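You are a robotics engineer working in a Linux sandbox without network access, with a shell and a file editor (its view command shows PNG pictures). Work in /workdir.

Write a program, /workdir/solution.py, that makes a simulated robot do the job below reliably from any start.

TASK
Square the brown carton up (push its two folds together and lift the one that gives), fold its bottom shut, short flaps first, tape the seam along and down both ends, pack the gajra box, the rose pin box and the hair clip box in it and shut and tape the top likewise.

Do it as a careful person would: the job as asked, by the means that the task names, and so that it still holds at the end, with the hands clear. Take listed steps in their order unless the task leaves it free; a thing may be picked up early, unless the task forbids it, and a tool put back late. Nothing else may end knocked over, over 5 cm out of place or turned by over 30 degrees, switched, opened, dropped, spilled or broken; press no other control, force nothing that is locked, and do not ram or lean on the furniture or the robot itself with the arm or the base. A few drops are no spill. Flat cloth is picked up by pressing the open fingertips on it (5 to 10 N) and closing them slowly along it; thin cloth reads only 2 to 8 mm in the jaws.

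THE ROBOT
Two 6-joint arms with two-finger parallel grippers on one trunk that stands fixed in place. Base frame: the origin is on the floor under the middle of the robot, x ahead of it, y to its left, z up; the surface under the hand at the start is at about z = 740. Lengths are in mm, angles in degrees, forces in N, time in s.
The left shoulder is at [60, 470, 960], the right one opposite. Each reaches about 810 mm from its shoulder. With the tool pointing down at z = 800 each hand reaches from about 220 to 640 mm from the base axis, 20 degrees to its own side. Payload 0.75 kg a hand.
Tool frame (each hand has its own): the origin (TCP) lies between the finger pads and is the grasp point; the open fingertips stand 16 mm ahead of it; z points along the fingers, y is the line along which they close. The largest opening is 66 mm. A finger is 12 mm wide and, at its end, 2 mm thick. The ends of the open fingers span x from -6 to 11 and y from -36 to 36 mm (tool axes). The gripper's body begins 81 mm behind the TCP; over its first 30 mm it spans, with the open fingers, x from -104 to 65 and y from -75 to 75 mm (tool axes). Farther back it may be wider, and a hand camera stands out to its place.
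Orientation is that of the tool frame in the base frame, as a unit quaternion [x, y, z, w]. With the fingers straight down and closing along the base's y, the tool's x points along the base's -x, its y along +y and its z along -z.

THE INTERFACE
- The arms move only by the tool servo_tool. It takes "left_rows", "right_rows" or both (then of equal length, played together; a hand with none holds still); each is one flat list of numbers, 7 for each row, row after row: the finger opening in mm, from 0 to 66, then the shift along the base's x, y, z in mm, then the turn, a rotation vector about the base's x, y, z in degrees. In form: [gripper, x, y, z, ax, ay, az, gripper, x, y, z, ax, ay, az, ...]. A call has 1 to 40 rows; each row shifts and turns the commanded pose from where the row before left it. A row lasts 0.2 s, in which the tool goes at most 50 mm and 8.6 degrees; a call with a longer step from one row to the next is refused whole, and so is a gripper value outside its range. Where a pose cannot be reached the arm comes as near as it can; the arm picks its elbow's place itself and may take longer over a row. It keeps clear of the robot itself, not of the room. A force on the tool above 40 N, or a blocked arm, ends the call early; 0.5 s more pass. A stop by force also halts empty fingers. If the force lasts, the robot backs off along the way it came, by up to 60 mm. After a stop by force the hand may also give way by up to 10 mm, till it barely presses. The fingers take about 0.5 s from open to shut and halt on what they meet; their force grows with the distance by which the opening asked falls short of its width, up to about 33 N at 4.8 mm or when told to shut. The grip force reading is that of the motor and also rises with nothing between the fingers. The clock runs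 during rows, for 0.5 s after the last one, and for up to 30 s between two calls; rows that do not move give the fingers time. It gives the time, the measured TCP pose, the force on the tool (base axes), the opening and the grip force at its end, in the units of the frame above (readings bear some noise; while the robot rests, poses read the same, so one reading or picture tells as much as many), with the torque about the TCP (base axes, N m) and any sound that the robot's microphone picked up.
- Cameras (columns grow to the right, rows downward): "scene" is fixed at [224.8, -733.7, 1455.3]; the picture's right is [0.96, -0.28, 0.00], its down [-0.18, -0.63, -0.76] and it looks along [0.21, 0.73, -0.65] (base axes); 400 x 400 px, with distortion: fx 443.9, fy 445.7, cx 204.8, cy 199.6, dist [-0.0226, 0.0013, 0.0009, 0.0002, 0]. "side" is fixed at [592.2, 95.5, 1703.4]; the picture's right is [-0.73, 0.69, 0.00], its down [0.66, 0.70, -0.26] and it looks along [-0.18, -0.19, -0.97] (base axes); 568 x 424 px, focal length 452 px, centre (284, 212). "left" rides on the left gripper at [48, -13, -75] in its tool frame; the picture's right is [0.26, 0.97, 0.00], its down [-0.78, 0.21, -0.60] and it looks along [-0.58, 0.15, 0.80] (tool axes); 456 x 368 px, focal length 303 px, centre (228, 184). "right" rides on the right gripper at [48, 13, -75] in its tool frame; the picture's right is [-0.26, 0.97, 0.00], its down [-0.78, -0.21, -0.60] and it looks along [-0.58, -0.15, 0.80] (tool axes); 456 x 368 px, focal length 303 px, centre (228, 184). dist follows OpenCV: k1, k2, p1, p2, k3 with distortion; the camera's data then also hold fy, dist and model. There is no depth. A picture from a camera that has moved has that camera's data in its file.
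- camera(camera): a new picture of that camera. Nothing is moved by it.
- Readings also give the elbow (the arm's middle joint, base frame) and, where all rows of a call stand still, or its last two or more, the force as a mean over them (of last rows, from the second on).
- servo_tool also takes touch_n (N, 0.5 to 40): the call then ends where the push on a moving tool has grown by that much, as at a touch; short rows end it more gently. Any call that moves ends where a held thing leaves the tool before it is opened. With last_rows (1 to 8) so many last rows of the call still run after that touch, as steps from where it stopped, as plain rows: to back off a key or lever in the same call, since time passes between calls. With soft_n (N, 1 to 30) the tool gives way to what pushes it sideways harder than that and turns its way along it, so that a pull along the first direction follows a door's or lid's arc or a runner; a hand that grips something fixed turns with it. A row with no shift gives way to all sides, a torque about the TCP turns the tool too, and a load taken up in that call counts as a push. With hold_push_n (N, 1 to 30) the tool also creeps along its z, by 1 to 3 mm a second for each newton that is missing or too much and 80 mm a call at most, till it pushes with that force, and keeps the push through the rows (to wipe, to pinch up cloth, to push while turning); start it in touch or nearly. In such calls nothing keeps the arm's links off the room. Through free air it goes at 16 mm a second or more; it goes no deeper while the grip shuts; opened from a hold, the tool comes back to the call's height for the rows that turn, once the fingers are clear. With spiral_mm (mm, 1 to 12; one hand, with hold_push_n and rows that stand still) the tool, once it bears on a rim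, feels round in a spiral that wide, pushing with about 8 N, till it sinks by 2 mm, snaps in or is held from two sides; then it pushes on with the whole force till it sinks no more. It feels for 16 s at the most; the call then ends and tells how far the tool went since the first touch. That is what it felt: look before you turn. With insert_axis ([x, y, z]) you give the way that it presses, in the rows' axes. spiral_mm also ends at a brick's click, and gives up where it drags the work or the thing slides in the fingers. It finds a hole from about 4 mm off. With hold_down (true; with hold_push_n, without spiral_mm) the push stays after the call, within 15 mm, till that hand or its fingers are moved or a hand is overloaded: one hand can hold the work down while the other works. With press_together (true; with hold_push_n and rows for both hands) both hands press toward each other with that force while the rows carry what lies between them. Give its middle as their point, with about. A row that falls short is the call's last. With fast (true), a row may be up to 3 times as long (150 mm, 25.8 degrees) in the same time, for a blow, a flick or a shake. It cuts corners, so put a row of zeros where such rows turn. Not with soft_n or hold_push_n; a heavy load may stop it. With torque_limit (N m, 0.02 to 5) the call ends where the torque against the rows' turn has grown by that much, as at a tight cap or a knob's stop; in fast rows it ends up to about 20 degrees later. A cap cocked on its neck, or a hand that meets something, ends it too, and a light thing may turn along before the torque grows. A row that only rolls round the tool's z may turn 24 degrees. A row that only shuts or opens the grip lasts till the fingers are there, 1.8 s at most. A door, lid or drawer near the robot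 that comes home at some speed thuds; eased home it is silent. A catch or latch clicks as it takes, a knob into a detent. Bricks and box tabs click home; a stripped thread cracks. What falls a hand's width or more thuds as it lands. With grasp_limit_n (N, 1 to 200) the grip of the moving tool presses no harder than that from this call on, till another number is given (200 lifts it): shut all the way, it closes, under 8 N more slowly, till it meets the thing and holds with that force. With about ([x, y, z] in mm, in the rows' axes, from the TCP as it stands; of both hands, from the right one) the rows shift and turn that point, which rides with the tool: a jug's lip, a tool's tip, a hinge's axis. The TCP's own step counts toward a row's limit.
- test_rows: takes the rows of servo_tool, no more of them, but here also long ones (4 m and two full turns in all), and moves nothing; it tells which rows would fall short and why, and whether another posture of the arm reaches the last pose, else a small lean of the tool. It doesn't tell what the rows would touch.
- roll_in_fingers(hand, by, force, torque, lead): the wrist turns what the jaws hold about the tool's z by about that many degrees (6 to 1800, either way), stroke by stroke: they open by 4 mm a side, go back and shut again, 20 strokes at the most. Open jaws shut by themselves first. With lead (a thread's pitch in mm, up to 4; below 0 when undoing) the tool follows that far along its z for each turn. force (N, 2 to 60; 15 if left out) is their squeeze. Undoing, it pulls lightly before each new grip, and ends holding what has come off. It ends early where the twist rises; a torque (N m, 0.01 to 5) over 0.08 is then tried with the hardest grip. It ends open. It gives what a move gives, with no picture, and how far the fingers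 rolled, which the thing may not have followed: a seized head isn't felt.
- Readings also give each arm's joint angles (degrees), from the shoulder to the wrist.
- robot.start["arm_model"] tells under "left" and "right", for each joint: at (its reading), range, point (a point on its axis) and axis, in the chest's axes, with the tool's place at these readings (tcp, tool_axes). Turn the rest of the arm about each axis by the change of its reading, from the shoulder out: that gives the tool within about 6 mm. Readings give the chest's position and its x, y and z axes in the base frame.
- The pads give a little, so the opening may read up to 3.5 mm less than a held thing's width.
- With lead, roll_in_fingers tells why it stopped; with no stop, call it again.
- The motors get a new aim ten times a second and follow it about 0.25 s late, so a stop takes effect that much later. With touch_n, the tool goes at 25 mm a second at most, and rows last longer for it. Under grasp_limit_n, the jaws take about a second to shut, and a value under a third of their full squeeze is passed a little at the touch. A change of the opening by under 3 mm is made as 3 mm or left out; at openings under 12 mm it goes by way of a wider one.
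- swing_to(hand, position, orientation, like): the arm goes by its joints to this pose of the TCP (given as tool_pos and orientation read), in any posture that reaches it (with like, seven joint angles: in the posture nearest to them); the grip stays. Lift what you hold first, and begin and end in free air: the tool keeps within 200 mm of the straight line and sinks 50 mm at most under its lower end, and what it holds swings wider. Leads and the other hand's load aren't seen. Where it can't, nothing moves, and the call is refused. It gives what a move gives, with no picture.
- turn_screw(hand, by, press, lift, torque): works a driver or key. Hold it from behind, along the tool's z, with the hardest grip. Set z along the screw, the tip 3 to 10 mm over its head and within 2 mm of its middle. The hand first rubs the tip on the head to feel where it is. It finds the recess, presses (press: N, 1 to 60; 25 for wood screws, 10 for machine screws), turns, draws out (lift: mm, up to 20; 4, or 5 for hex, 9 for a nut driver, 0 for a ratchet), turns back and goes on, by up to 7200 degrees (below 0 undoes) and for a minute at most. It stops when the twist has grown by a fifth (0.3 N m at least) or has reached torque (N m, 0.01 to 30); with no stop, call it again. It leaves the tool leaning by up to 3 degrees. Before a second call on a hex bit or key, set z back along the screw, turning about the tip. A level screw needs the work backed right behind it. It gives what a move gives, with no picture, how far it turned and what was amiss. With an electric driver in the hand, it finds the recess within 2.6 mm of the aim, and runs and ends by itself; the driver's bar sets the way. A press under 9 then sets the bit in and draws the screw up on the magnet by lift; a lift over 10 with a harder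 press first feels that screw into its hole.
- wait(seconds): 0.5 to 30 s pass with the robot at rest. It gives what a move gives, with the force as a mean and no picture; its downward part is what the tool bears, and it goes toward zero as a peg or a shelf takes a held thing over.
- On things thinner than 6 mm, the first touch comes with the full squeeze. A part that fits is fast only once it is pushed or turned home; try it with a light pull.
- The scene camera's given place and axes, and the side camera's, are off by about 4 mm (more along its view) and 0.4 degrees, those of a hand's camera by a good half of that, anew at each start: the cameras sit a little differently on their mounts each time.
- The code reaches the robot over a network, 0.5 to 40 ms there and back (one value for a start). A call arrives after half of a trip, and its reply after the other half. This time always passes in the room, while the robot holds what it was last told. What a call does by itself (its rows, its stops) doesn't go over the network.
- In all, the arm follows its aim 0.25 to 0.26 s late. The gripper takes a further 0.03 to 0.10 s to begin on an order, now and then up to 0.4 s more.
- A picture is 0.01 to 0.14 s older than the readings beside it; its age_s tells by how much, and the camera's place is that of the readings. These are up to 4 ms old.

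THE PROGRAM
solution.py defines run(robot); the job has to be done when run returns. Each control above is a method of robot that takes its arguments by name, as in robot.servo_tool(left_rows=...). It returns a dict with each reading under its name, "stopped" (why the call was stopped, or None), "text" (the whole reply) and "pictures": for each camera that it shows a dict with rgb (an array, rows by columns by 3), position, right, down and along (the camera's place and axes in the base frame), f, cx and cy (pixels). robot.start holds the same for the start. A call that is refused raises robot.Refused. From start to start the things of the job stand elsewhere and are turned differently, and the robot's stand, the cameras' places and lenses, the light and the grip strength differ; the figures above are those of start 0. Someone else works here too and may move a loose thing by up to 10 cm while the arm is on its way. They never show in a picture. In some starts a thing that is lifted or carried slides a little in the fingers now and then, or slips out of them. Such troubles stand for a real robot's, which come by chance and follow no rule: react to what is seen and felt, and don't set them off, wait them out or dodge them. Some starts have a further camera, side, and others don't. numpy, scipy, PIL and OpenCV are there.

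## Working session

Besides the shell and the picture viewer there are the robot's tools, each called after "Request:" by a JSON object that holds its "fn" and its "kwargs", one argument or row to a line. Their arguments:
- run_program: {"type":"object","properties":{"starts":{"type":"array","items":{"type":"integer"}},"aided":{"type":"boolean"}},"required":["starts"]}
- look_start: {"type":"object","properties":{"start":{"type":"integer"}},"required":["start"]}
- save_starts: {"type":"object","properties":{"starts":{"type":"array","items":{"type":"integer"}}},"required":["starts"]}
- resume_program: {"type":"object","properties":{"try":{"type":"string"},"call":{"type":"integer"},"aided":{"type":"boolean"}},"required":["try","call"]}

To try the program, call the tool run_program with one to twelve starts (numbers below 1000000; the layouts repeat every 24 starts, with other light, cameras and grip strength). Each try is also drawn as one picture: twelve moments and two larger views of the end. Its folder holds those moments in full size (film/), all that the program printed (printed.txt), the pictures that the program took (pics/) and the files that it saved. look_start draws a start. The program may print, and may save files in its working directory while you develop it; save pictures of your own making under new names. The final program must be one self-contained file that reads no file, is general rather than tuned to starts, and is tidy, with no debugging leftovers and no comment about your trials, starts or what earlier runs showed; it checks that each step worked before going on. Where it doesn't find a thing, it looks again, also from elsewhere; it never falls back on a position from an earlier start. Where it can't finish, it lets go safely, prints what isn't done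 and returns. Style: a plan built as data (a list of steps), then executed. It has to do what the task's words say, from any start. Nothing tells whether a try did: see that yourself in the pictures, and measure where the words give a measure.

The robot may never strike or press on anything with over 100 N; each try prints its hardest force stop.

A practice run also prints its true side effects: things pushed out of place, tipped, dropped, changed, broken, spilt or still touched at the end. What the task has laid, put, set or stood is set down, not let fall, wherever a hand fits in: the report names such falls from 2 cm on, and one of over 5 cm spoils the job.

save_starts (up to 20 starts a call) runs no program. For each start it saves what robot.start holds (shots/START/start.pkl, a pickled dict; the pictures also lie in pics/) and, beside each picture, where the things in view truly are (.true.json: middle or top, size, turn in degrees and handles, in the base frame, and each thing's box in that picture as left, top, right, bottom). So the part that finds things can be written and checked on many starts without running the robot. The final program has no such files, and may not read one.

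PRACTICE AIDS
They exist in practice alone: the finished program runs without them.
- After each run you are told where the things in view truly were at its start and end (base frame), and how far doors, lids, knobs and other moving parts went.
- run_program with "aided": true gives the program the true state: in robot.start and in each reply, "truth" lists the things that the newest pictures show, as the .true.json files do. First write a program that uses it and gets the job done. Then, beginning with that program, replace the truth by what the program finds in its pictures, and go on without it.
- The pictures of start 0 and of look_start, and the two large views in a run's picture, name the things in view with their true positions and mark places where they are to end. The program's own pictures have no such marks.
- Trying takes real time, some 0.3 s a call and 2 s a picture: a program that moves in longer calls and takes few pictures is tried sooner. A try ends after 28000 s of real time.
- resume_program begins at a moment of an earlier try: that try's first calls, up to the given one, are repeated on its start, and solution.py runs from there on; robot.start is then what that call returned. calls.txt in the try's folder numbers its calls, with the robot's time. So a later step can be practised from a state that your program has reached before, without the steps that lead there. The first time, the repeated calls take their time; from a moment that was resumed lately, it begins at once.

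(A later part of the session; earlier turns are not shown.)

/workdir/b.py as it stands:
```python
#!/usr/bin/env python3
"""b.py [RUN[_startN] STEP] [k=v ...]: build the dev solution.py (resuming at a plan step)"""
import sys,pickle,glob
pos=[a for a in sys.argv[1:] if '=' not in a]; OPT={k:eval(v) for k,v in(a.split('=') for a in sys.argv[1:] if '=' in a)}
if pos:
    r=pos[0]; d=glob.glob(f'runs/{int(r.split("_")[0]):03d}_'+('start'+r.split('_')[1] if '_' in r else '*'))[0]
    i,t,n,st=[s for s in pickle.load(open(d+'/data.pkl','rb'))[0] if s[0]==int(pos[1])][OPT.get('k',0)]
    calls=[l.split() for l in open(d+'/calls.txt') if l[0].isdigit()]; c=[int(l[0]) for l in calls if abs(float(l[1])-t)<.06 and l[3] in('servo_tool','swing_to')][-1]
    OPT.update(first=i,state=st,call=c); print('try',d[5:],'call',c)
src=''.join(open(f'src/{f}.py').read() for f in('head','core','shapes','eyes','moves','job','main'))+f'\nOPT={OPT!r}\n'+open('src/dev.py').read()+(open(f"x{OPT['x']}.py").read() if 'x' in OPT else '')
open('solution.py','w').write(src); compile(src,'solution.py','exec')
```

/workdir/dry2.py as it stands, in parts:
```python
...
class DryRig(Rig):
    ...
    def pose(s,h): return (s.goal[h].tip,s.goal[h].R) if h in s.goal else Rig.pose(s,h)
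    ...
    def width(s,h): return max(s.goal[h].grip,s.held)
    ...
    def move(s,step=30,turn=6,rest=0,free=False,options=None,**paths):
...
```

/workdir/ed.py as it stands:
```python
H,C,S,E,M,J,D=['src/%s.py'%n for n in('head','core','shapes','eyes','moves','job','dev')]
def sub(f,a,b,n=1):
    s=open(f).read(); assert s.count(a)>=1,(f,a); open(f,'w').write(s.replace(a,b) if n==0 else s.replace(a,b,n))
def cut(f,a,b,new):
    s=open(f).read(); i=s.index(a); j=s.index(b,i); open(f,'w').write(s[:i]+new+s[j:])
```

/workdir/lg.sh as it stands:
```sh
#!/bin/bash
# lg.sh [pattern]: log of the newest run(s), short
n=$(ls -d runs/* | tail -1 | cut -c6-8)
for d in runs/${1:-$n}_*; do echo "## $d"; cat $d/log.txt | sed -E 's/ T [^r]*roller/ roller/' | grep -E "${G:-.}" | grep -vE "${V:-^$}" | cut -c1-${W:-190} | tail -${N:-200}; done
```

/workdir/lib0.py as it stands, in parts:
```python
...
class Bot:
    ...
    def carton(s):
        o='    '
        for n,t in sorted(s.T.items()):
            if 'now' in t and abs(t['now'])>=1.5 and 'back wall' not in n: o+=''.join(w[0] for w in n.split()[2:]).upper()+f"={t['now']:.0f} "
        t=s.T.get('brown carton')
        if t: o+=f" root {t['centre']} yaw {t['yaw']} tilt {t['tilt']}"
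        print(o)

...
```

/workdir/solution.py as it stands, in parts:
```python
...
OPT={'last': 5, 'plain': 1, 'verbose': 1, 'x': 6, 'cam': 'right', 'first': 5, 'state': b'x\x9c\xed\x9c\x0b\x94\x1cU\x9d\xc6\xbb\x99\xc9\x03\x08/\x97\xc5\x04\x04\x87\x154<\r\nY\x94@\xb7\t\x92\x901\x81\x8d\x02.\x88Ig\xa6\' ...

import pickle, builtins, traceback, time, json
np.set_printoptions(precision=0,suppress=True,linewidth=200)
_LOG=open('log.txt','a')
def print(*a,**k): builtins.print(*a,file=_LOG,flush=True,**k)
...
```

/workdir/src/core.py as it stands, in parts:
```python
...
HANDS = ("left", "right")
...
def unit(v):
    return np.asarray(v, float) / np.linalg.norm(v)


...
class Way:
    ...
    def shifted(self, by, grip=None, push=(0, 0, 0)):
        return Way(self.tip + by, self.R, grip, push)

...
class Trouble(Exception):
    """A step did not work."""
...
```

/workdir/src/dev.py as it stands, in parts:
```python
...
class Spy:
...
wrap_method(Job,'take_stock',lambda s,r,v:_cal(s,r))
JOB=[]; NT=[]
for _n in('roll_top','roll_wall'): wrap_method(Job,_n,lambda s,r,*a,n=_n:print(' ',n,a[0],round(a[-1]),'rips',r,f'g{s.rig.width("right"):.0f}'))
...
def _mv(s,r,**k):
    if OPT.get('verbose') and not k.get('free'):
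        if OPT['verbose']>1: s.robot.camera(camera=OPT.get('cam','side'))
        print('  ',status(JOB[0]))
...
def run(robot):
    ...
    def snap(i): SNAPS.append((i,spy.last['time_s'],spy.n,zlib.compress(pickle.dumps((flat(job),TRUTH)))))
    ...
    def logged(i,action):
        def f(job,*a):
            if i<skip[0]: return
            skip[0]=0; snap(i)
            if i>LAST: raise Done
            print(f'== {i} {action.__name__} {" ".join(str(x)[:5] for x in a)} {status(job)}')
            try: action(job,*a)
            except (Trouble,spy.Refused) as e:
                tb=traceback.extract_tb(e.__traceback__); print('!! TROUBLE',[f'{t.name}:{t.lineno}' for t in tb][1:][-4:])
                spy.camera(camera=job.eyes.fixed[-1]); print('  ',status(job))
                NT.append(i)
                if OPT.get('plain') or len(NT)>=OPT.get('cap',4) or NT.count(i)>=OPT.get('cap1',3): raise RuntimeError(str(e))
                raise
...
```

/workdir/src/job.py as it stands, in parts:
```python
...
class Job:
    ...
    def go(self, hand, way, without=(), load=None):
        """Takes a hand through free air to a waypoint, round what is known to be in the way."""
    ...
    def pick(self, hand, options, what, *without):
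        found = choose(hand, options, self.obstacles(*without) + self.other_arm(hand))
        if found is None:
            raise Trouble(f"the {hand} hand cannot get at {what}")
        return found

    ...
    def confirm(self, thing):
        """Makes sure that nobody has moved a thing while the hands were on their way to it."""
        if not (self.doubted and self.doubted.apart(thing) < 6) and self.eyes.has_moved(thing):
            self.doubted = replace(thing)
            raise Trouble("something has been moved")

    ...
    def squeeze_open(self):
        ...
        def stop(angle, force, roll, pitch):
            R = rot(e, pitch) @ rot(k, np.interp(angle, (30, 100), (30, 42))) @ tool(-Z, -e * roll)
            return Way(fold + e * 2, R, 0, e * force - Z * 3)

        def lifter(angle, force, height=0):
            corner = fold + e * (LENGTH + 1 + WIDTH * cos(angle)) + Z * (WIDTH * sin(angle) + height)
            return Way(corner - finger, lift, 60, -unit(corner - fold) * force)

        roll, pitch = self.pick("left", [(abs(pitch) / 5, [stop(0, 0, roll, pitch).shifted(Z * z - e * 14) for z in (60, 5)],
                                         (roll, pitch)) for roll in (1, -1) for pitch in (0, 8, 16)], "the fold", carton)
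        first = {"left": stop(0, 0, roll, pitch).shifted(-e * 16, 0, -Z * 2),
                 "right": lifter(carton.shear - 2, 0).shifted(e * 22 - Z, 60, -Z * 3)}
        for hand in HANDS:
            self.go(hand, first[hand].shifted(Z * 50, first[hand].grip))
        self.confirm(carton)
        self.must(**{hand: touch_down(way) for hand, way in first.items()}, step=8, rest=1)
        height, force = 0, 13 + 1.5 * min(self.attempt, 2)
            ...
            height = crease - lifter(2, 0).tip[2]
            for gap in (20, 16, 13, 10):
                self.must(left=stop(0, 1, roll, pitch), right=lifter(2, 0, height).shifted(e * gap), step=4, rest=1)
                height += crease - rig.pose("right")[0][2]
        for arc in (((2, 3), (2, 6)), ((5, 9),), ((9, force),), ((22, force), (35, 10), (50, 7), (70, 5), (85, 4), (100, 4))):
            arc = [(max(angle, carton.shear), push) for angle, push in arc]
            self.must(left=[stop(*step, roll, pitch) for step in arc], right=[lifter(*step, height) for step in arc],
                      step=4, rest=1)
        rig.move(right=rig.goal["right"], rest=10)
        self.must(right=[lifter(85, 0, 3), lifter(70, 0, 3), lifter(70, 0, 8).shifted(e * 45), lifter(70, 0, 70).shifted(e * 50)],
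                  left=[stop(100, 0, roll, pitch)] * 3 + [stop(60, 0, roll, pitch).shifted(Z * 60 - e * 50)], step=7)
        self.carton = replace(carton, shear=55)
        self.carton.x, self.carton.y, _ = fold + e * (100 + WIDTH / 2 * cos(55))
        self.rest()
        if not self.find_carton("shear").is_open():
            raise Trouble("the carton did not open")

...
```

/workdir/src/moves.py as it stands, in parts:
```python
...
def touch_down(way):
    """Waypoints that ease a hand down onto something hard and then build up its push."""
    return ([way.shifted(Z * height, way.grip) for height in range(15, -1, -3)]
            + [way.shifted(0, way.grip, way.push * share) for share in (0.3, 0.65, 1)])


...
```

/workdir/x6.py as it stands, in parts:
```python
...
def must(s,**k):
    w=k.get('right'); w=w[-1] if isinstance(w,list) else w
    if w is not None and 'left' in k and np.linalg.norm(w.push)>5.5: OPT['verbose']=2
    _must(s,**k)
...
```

```bash
cd /workdir; ./lg.sh | sed -E 's/\.([ ]|\])/\1/g; s/^ +\[[0-9]+\|[0-9]+\]//' | cut -c1-200
```

```text
## runs/105_start6
== 5 squeeze_open  [197|75] T 420,-113,-84 sh2
 L[398 73 741] e[0 1 -2] F[-2 2 0] g0 R[432 -273 746] e[-2 0 -2] F[0 2 2] g60 T 420,-113,-84 sh2
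 L[399 59 740] e[0 3 -3] F[-2 4 2] g0 R[432 -274 751] e[-2 -2 -2] F[2 0 -1] g60 T 420,-113,-84 sh2
 L[399 59 740] e[0 3 -3] F[-3 4 3] g0 R[432 -271 753] e[-2 -3 -1] F[-1 0 -1] g60 T 420,-113,-84 sh2
 L[399 59 740] e[0 3 -3] F[-2 3 2] g0 R[434 -267 755] e[1 -2 1] F[-2 0 0] g60 T 420,-113,-84 sh2
 L[399 59 740] e[0 3 -3] F[-3 4 3] g0 R[435 -264 755] e[2 -2 3] F[-3 -2 0] g60 T 420,-113,-84 sh2
 L[396 55 741] e[-3 -1 -2] F[-2 12 4] g0 R[432 -254 752] e[1 -2 2] F[-1 -12 3] g61 lag34 T 420,-114,-83 sh2
 L[397 55 741] e[-2 -1 -2] F[-1 14 0] g0 lag32 R[430 -253 755] e[-2 -2 -2] F[ 2 -14 -2] g62 lag48 T 418,-115,-84 sh3
 L[398 55 741] e[-2 -1 -2] F[-2 19 0] g0 lag43 R[431 -252 765] e[-1 -2 -2] F[ 2 -19 -1] g63 lag61 T 419,-114,-84 sh7
 L[399 60 741] e[-1 4 -2] F[-3 8 6] g0 R[426 -104 887] e[11 -15 4] F[-4 -14 8] g61 lag42 T 417,-42,-81 sh100
 L[399 60 740] e[0 4 -3] F[-3 10 4] g0 R[426 -103 887] e[11 -15 4] F[-4 -14 8] g61 lag41 T 418,-42,-82 sh100
 L[393 107 800] e[-1 2 -3] F[2 -2 -3] g0 R[428 -211 949] e[0 -1 -2] F[-1 0 -2] g60 T 417,-85,-83 sh49
== PAUSE [249|101] T 417,-85,-83 sh49
real 82s
```

```bash
cd /workdir
cat > e44.py <<'EOF'
from ed import *
cut(J,"        roll, pitch = self.pick(\"left\", [(abs(pitch)","        rig.move(right=rig.goal[\"right\"], rest=10)",'''        def squeeze(*arc, rest=1):
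            """Goes through angles and forces. Returns how far apart the two folds then are."""
            arc = [(max(angle, carton.shear), force) for angle, force in arc]
            self.must(left=[stop(*step, roll, pitch) for step in arc], right=[lifter(*step, height) for step in arc],
                      step=4, rest=rest)
            return np.linalg.norm(rig.pose("right")[0] + unit(finger) * rig.width("right") / 2 - rig.pose("left")[0])

        def gives_way(crease):
            nonlocal height
            for gap in (16, 12, 8) + (5, 0) * 5:
                self.must(left=stop(0, 1, roll, pitch), right=lifter(2, 2 * (gap == 0), height).shifted(e * gap, 60, -e * 2 * (gap == 0)),
                          step=4, rest=1)
                miss = crease - rig.pose("right")[0][2]
                if gap == 0 and abs(miss) < 0.9:
                    break
                height += 0.8 * miss * (gap != 5)
            if squeeze((2, 3), (2, 6)) - squeeze((5, 9), *[(9, 13)] * 8, (26, 12), rest=3) > 4:
                return True
            squeeze((2, 6), (2, 0))

        roll, pitch = self.pick("left", [(abs(pitch) / 5, [stop(0, 0, roll, pitch).shifted(Z * z - e * 14) for z in (60, 5)],
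                                         (roll, pitch)) for roll in (1, -1) for pitch in (0, 8, 16)], "the fold", carton)
        first = {"left": stop(0, 0, roll, pitch).shifted(-e * 16, 0, -Z * 2),
                 "right": lifter(carton.shear - 2, 0).shifted(e * 22 - Z, 60, -Z * 3)}
        for hand in HANDS:
            self.go(hand, first[hand].shifted(Z * 50, first[hand].grip))
        self.confirm(carton)
        self.must(**{hand: touch_down(way) for hand, way in first.items()}, step=8, rest=1)
        height, table = 3 * (carton.shear < 10), rig.pose("right")[0][2]
        if carton.shear < 10 and not any(gives_way(table + crease) for crease in (8, 9.5, 6.5, 8.5)):
            raise Trouble("the flat carton does not give")
        squeeze((26, 3 if carton.shear > 10 else 12), (35, 10), (50, 7), (70, 5), (85, 4), (100, 4))
''')
sub(J,"right=lifter(2, 2 * (gap == 0), height).shifted(e * gap, 60, -e * 2 * (gap == 0)),","right=lifter(2, 0, height).shifted(e * gap, 60, -e * 2 * (gap == 0)),")
sub(J,"        squeeze((26, 3 if carton.shear > 10 else 12), (35, 10),","        squeeze((26, 11), (35, 10),")
sub(D,"    if OPT.get('verbose') and not k.get('free'):\n        if OPT['verbose']>1","    if (OPT.get('verbose') or STEP[-1] in OPT.get('vs',())) and not k.get('free'):\n        if OPT.get('verbose',0)>1")
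sub(D,"JOB=[]; NT=[]","JOB=[]; NT=[]; STEP=[0]")
sub(D,"            skip[0]=0; snap(i)","            skip[0]=0; snap(i); STEP.append(i)")
EOF
python3 e44.py; ./b.py last=5 vs="[5]" cap=2 hands="['right']"
```

```text
(no output)
```

```bash
cd /workdir && ls && wc -l src/*.py && cat b.py | head -80
```

```text
b.py
bak
core.py
crop.py
d1.py
dev.py
dry.py
dry2.py
dump.py
e1.py
e10.py
e10b.py
e11.py
e12.py
e12b.py
e13.py
e14.py
e15.py
e16.py
e17.py
e18.py
e19.py
e2.py
e20.py
e21.py
e22.py
e23.py
e24.py
e25.py
e26.py
e27.py
e28.py
e29.py
e3.py
e30.py
e31.py
e32.py
e33.py
e34.py
e35.py
e36.py
e37.py
e38.py
e39.py
e4.py
e40.py
e41.py
e42.py
e43.py
e44.py
e5.py
e6.py
e7.py
e8.py
e9.py
ed.py
f2.py
flap.py
fric.py
fric2.py
g2.py
g3.py
gun.py
jl.py
last.sh
lay.py
lg.sh
lib0.py
log.txt
lv.sh
mk.sh
mont.py
off.py
pics
res.py
runs
sc2.py
sc3.py
sc4.py
sc5.py
sc6.py
scan.py
shots
sil.py
solution.py
src
start0
t1.py
t10.py
t11.py
t12.py
t13.py
t14.py
t15.py
t16.py
t17.py
t18.py
t19.py
t2.py
t20.py
t3.py
t4.py
t5.py
t6.py
t7.py
t8.py
t9.py
tr.sh
v
vis.py
x1.py
x2.py
x3.py
x4.py
x5.py
x6.py
   306 src/core.py
   153 src/dev.py
   318 src/eyes.py
    10 src/head.py
   944 src/job.py
    48 src/main.py
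    97 src/moves.py
   181 src/shapes.py
  2057 total
#!/usr/bin/env python3
"""b.py [RUN[_startN] STEP] [k=v ...]: build the dev solution.py (resuming at a plan step)"""
import sys,pickle,glob
pos=[a for a in sys.argv[1:] if '=' not in a]; OPT={k:eval(v) for k,v in(a.split('=') for a in sys.argv[1:] if '=' in a)}
if pos:
    r=pos[0]; d=glob.glob(f'runs/{int(r.split("_")[0]):03d}_'+('start'+r.split('_')[1] if '_' in r else '*'))[0]
    i,t,n,st=[s for s in pickle.load(open(d+'/data.pkl','rb'))[0] if s[0]==int(pos[1])][OPT.get('k',0)]
    calls=[l.split() for l in open(d+'/calls.txt') if l[0].isdigit()]; c=[int(l[0]) for l in calls if abs(float(l[1])-t)<.06 and l[3] in('servo_tool','swing_to')][-1]
    OPT.update(first=i,state=st,call=c); print('try',d[5:],'call',c)
src=''.join(open(f'src/{f}.py').read() for f in('head','core','shapes','eyes','moves','job','main'))+f'\nOPT={OPT!r}\n'+open('src/dev.py').read()+(open(f"x{OPT['x']}.py").read() if 'x' in OPT else '')
open('solution.py','w').write(src); compile(src,'solution.py','exec')
```

```bash
cd /workdir && sed -n 1,330p src/job.py
```

```text
# ---------------------------------------------------------------- the job

SEAM_YAW, FOLD_YAW = 162.0, 150.0
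CARTON_AREA = ((230, 600), (-450, 130))
GUN_WEIGHT, ROLLER = Z * 3.3, 12.0
# postures of the right arm that turn the gun nose down and pass the straight wrist
TURNING = [vec(5, -5, 92, 0, 70, 0), vec(5, -5, 92, 0, 22, 0), vec(5, -5, 92, 0, -22, 0), vec(10, -5, 90, -60, -26, 60)]


class Job:
    def __init__(self, robot):
        self.rig = Rig(robot)
        self.eyes = Eyes(self.rig)
        self.rests = {hand: self.eyes.out_of_view(hand) for hand in HANDS}
        self.carton = self.gun = self.leaflet = None
        self.boxes, self.packed, self.furniture = {}, [], []
        self.front = self.edge = self.gun_home = self.gun_hold = self.doubted = None
        self.held, self.taped = {}, set()
        self.attempt = self.aside = 0

    # ------------------------------------------------------------ moving

    def obstacles(self, *without):
        things = [self.carton, self.gun, self.leaflet, *self.boxes.values()]
        return self.furniture + [block for thing in things if thing and not any(thing is other for other in without)
                                 for block in thing.blocks()]

    def other_arm(self, hand):
        other = HANDS[hand == "left"]
        return arm_blocks(other, self.rig.q[other])

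    def must(self, **move):
        if not self.rig.move(**move):
            raise Trouble(self.rig.stop.split(";")[0])

    def glide(self, hand, stops, opening, push):
        """Takes a hand by its joints through these postures."""
        path = joint_path(hand, [self.rig.q[hand]] + stops)
        self.must(**{hand: [Way(*chain(hand, q)[:2], opening, push) for q in path]}, step=45, turn=8, rest=1, free=0.7)

    def go(self, hand, way, without=(), load=None):
        """Takes a hand through free air to a waypoint, round what is known to be in the way."""
        opening = self.rig.goal[hand].grip if way.grip is None else way.grip
        if self.rig.q[hand][4] < 0:
            self.rig.swing(hand, self.rig.q[hand] * vec(1, 1, 1, 0, 0, 0) + vec(0, -20, 0, 0, 40, 0))
        first, last = self.rig.q[hand], joints(hand, way.tip, way.R)
        stops = route(hand, first, last, self.obstacles(*without) + self.other_arm(hand), opening, load)
        self.glide(hand, stops[1:], opening, way.push)

    def rest(self, *hands):
        for hand in hands or HANDS:
            if np.linalg.norm(self.rig.goal[hand].tip - self.rests[hand].tip) > 20:
                self.go(hand, self.rests[hand])

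    def back_off(self, hand, distance, opening=None):
        self.rig.shift(hand, -self.rig.goal[hand].R[:, 2] * distance, opening, step=15)

    def pinch(self, hand, surely=True):
        self.rig.grip(hand, 0)
        if surely and not 1 < self.rig.width(hand) < 9:
            raise Trouble("the fingers did not get the card")

    def pick(self, hand, options, what, *without):
        found = choose(hand, options, self.obstacles(*without) + self.other_arm(hand))
        if found is None:
            raise Trouble(f"the {hand} hand cannot get at {what}")
        return found

    def release(self, hand, opening):
        self.held.pop(hand, None)
        self.rig.move(**{hand: self.rig.goal[hand].shifted(0, opening)}, rest=3, options={"grasp_limit_n": 200})

    def withdraw(self, hand):
        """Takes a hand away from whatever it touches, and puts back what it carries."""
        rig, load = self.rig, self.held.get(hand)
        if np.linalg.norm(rig.pose(hand)[0] - self.rests[hand].tip) < 30 and not load:
            return self.release(hand, 66)
        if load and rig.width(hand) > 12:
            rig.shift(hand, Z * np.clip(965 - rig.goal[hand].tip[2], 70, 200), step=12)
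            if isinstance(load[0], Gun):
                self.put_gun()
            else:
                self.put_box(hand, *load)
        else:
            self.release(hand, min(rig.width(hand) + 25, 66))
            self.back_off(hand, 80)
            rig.shift(hand, Z * 30, step=15)
        self.rest(hand)

    def let_go(self):
        for hand in ("right", "left", "right", "left"):
            try:
                self.withdraw(hand)
            except (Trouble, self.rig.robot.Refused) as trouble:
                print(f"The {hand} hand did not get clear: {trouble}.")

    # ------------------------------------------------------------ looking

    def find_box(self, name, views=None):
        views = views or self.eyes.views()
        size = self.boxes[name].size if name in self.boxes else BOXES[name]
        found = self.eyes.search(views, [Box(0, 0, yaw, name, size) for yaw in (0, 45, 90, 135)], ((190, 800), (-600, 330)))
        if not found:
            raise Trouble(f"the {name} is not to be seen")
        self.boxes[name] = found
        return found

    def find_gun(self, views=None):
        views = views or self.eyes.views()
        guesses = [Gun(*(az(yaw) * along)[:2], yaw) for yaw in (-20, 20) for along in (-35, 60)]
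        found = (self.eyes.search(views, guesses, ((200, 700), (-690, -280)))
                 or self.eyes.search(views, guesses + [Gun(0, 0, yaw) for yaw in (90, 180, 270)], ((200, 700), (-690, 300))))
        if not found:
            raise Trouble("the tape gun is not to be seen")
        self.gun = found
        return found

    def find_carton(self, *keys, hands=()):
        """Fits the carton near where it should be, or else anywhere on the table."""
        views, keys = self.eyes.views() + [self.eyes.view(hand) for hand in hands], ("x", "y", "yaw") + keys
        found = self.eyes.refine(views, self.carton, keys, 12)
        if not found or found.apart(self.carton) > 40:
            guesses = [replace(self.carton, x=0, y=0, yaw=self.carton.yaw + turn) for turn in (0, -35, 35)]
            found = self.eyes.search(views, guesses, CARTON_AREA, keys)
        if not found:
            raise Trouble("the carton is not to be seen")
        self.carton = found
        return found

    def find_flaps(self):
        """Sees how far the long flaps are folded in. Unless the pictures clearly say otherwise, they are as thought."""
        match, keys = Match(self.eyes.views(), self.carton, 110), ("x", "y", "yaw", "left", "right")
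        guesses = [replace(self.carton, left=left, right=right) for left, right in product((0, 45, 90), repeat=2)]
        other = match.climb(max((match.climb(guess, 8, 2) for guess in guesses), key=match.score), 8, keys=keys)
        same = match.climb(self.carton, 8)
        self.carton = other if match.score(other) > match.score(same) + 3000 else same
        return self.carton

    def confirm(self, thing):
        """Makes sure that nobody has moved a thing while the hands were on their way to it."""
        if not (self.doubted and self.doubted.apart(thing) < 6) and self.eyes.has_moved(thing):
            self.doubted = replace(thing)
            raise Trouble("something has been moved")

    def take_stock(self, views):
        """Finds all things and the table's edges."""
        eyes = self.eyes
        self.leaflet = eyes.find_leaflet(views)
        self.carton = eyes.search(views, [Carton(0, 0, yaw) for yaw in (-120, -90, -60)], CARTON_AREA)
        if not self.carton:
            raise Trouble("the flat carton is not to be seen")
        self.carton.yaw = wrap(self.carton.yaw + 90, 180) - 90
        self.find_gun(views)
        leftmost = max(self.find_box(name, views).y for name in BOXES)
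        things = (self.carton, self.gun, *self.boxes.values())
        self.edge = eyes.find_edge(views, 90, np.arange(leftmost + 20, 360, 2), np.arange(-760, -320, 5), things[:1])
        self.front = -eyes.find_edge(views, 180, np.arange(-350, -198, 2), np.arange(20, 760, 5) - self.edge, things, 5)
        self.furniture = [Block((self.front + 400, self.edge - 600, TABLE - 50), np.eye(3), (800, 1200, 100)),
                          Block((20, 0, 780), np.eye(3), (320, 1200, 120))]

    def survey(self):
        self.rest()
        self.take_stock(self.eyes.views())

    def look_round(self, hand, target):
        """Pictures of a place from four postures of an arm that differ as much as may be."""
        options, taken = [], [vec(55, 20, 70, 0, 90, 55)]
        for roll, tilt, turn in product(range(0, 360, 30), (0, 25, 50), (0, -35, 35)):
            R = leaning(rot(Z, turn) @ level(target - SHOULDER[hand]), tilt) @ rot(Z, roll)
            sight = R @ vec(-0.58, -0.15 * MIRROR[hand], 0.8)
            way = Way(target - sight * 330 - R @ vec(48, 13 * MIRROR[hand], -91), R, 66)
            q = joints(hand, way.tip, R)
            if way.tip[2] > 840 and sight[2] < -0.6 and abs(q[3]) < 125 and ease(hand, [way], self.obstacles()) > 18:
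                options.append(q)
        for _ in range(4):
            taken.append(max(options, key=lambda q: min(np.linalg.norm((q - p) * vec(1, 1, 1, 1, 1.5, 0.5)) for p in taken)))
        views = []
        for q in sorted(taken[1:], key=lambda q: q[5]):
            self.go(hand, Way(*chain(hand, q)[:2], 66))
            self.rig.move(**{hand: self.rig.goal[hand]}, free=0.1)
            views.append(self.eyes.view(hand))
        self.rest(hand)
        return views

    def calibrate(self):
        """The hands are not quite where they read, nor the cameras where they are said to be."""
        near = sorted(self.boxes.values(), key=lambda box: box.x)[:2]
        targets = {"left": (near[0].at() + near[1].at() + self.carton.at(-120)) / 3, "right": self.carton.at(-30)}
        close = [view for hand in HANDS for view in self.look_round(hand, targets[hand])]
        views, still = self.eyes.views(), []
        for thing in (self.carton, *self.boxes.values()):
            now = self.eyes.refine(views, thing)
            if now and now.apart(thing) < 8:
                still.append(now)
            elif thing is self.carton:
                self.eyes.first = []
                self.take_stock(views)
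                raise Trouble("the carton was moved")
        self.eyes.calibrate(self.eyes.first + close + views, still)
        self.eyes.first = []
        self.take_stock(views)
        self.eyes.learn_background(views, self.carton)

    # ------------------------------------------------------------ where the work is done

    def squeeze_spot(self):
        x = min(max(420, self.front + 100), self.leaflet.x - 135)
        return Carton(x, min(self.gun.y + 305, self.edge - 385), -84)

    def fold_spot(self, y=-165):
        y = min(max(y, self.gun.y + 265), self.edge - 275)
        return Carton(min(max(370, self.front + 105), self.leaflet.x - 160), y, FOLD_YAW, "bottom up", 90)

    def pack_spot(self):
        return replace(self.fold_spot(), y=max(self.gun.y + 190, -235), yaw=SEAM_YAW, stance="upright")

    def square_spot(self):
        return Carton(self.fold_spot().x + 10, min(-120, self.edge - 260), -90, "bottom up", self.carton.shear + 6)

    def seam_spot(self):
        x = min(max(376 if self.packed else 350, self.front + 108), self.leaflet.x - 172)
        return Carton(x, min(-25, self.edge - 185), SEAM_YAW - max(x - 365, 0) / 8, "bottom up", 90)

    def work_area(self):
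        flat, seam = self.squeeze_spot(), self.seam_spot()
        return [self.carton.block(0, 0, TABLE, (360, 250, 50)), flat.block(0, 0, TABLE, (360, 250, 50)),
                flat.block(-235, 0, TABLE, (140, 110, 50)), seam.block(0, 0, TABLE, (250, 190, 50))]

    # ------------------------------------------------------------ the small boxes

    def grips(self, box, depth=20):
        for turn, tilt, along, side in product((0, 180), (0, 15, 30, 42, -15), (0, -15), (0, -10, 10)):
            turned = replace(box, yaw=box.yaw + turn)
            way = box_grip(turned, tilt, along, side, depth)
            yield (abs(tilt) / 8 + abs(along) / 4 + abs(side) / 2, [way.shifted(Z * 50, 66), way.shifted(0, 66)],
                   (turned, dict(tilt=tilt, along=along, side=side, depth=depth)))

    def pull_closer(self, box):
        """Drags a box that cannot be gripped where it lies toward the left shoulder."""
        top, others = box.at(z=TABLE + box.size[2]), self.obstacles(box)
        for hand in HANDS:
            options = []
            for heading, tilt in product(range(60, 200, 15), (30, 42)):
                moved = replace(box, x=box.x + 70 * cos(heading), y=box.y + 70 * sin(heading))
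                way = Way(top, leaning(level(top - SHOULDER[hand]), tilt), 24, -Z * 6)
                ways = [way.shifted(Z * 40, 24), way, way.shifted(az(heading) * 70, 24, way.push + az(heading) * 2)]
                if self.is_free(moved, others[2:], 3):
                    options.append((abs(wrap(heading - azimuth(SHOULDER["left"] - top))) / 5, ways, ways))
            ways = choose(hand, options, others)
            if ways:
                self.go(hand, ways[0])
                self.must(**{hand: touch_down(ways[1]) + [ways[2], ways[2].shifted(Z * 50)]}, step=8)
                return self.rest(hand)
        raise Trouble(f"neither hand gets at the {box.name}")

    def take_box(self, hand, name, choices):
        """Grips and lifts a box. Returns it, turned as the grip takes it, and the grip."""
        for attempt in range(5):
            box = self.find_box(name) if attempt else self.boxes[name]
            found = choose(hand, choices(box), self.obstacles(box))
            if not found:
                self.pull_closer(box)
                continue
            turned, grip = found
            self.go(hand, box_grip(turned, **grip).shifted(Z * 45, 66))
            seen = self.eyes.close_look(hand, turned)
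            if not seen:
                self.rest(hand)
                continue
            way = box_grip(seen, **grip)
            self.must(**{hand: [way.shifted(Z * 35), way]}, step=8, rest=1)
            self.rig.move(**{hand: way.shifted(0, 0)}, rest=7, options={"grasp_limit_n": 9})
            if abs(self.rig.width(hand) - box.size[1]) < 7:
                self.held[hand] = (seen, {**grip, "side": 0})
                self.must(**{hand: way.shifted(Z * 55)}, step=10)
                return self.held[hand]
            if abs(self.rig.width(hand) - box.size[2]) < 7:
                self.boxes[name] = replace(box, size=box.size[[0, 2, 1]])
            self.must(**{hand: [way.shifted(0, 66)] * 3 + [way.shifted(Z * 55)]}, step=10)
            self.rest(hand)
        raise Trouble(f"the {name} could not be gripped")

    def load(self, box, grip):
        way = box_grip(box, **grip)
        return (box.corners() - way.tip) @ way.R

    def put_box(self, hand, box, grip):
        way = box_grip(box, **grip)
        self.go(hand, way.shifted(Z * 50), [self.boxes[box.name]], self.load(box, grip))
        self.must(**{hand: way.shifted(-Z)}, step=8, rest=1)
        self.release(hand, 66)
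        self.must(**{hand: way.shifted(Z * 55)}, step=12)
        self.boxes[box.name] = box

    def is_free(self, box, blocks, gap):
        rim = np.array([box.at(a * box.size[0] / 2, b * box.size[1] / 2, TABLE + 4)
                        for a in np.linspace(-1, 1, 7) for b in (-1, 1)])
        return (rim[:, 0].min() > self.front + 4 and rim[:, 1].max() < self.edge - 4
                and all(block.distance(rim).min() > gap for block in blocks))

    def parking(self, box, grip):
        """A place for a box at the table's left edge, out of the way of the work."""
        others = self.obstacles(self.boxes[box.name])[2:]
        area, options = self.work_area(), []
        for x, inward, yaw in product(np.arange(30, 480, 10), (32, 40, 55, 70, 100, 130), range(0, 360, 30)):
            spot = replace(box, x=self.front + x, y=self.edge - inward, yaw=yaw)
            if self.is_free(spot, area, 0) and self.is_free(spot, others, 14):
                way = box_grip(spot, **grip)
                options.append((x / 20 + inward / 6, [way.shifted(Z * 50, 66), way.shifted(0, 66)], spot))
        return choose("left", options, self.obstacles(self.boxes[box.name]))

    def clear_table(self):
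        """Moves the boxes that lie where the carton will be worked on, or out of reach."""
        if self.carton.is_open():
            return
        for attempt in range(10):
            views = self.eyes.views()
            boxes = sorted((self.find_box(name, views) for name in BOXES), key=lambda box: box.x)
            in_the_way = [box for box in boxes
                          if min(block.distance(box.corners()).min() for block in self.work_area()) < -4]
            far = [box for box in boxes if not choose("left", self.grips(box), self.obstacles(*boxes))]
            if in_the_way:
                box, grip = self.take_box("left", in_the_way[0].name, self.grips)
                self.put_box("left", self.parking(box, grip) or box, grip)
                self.rest("left")
            elif far:
                self.pull_closer(far[0])
            else:
                return
```

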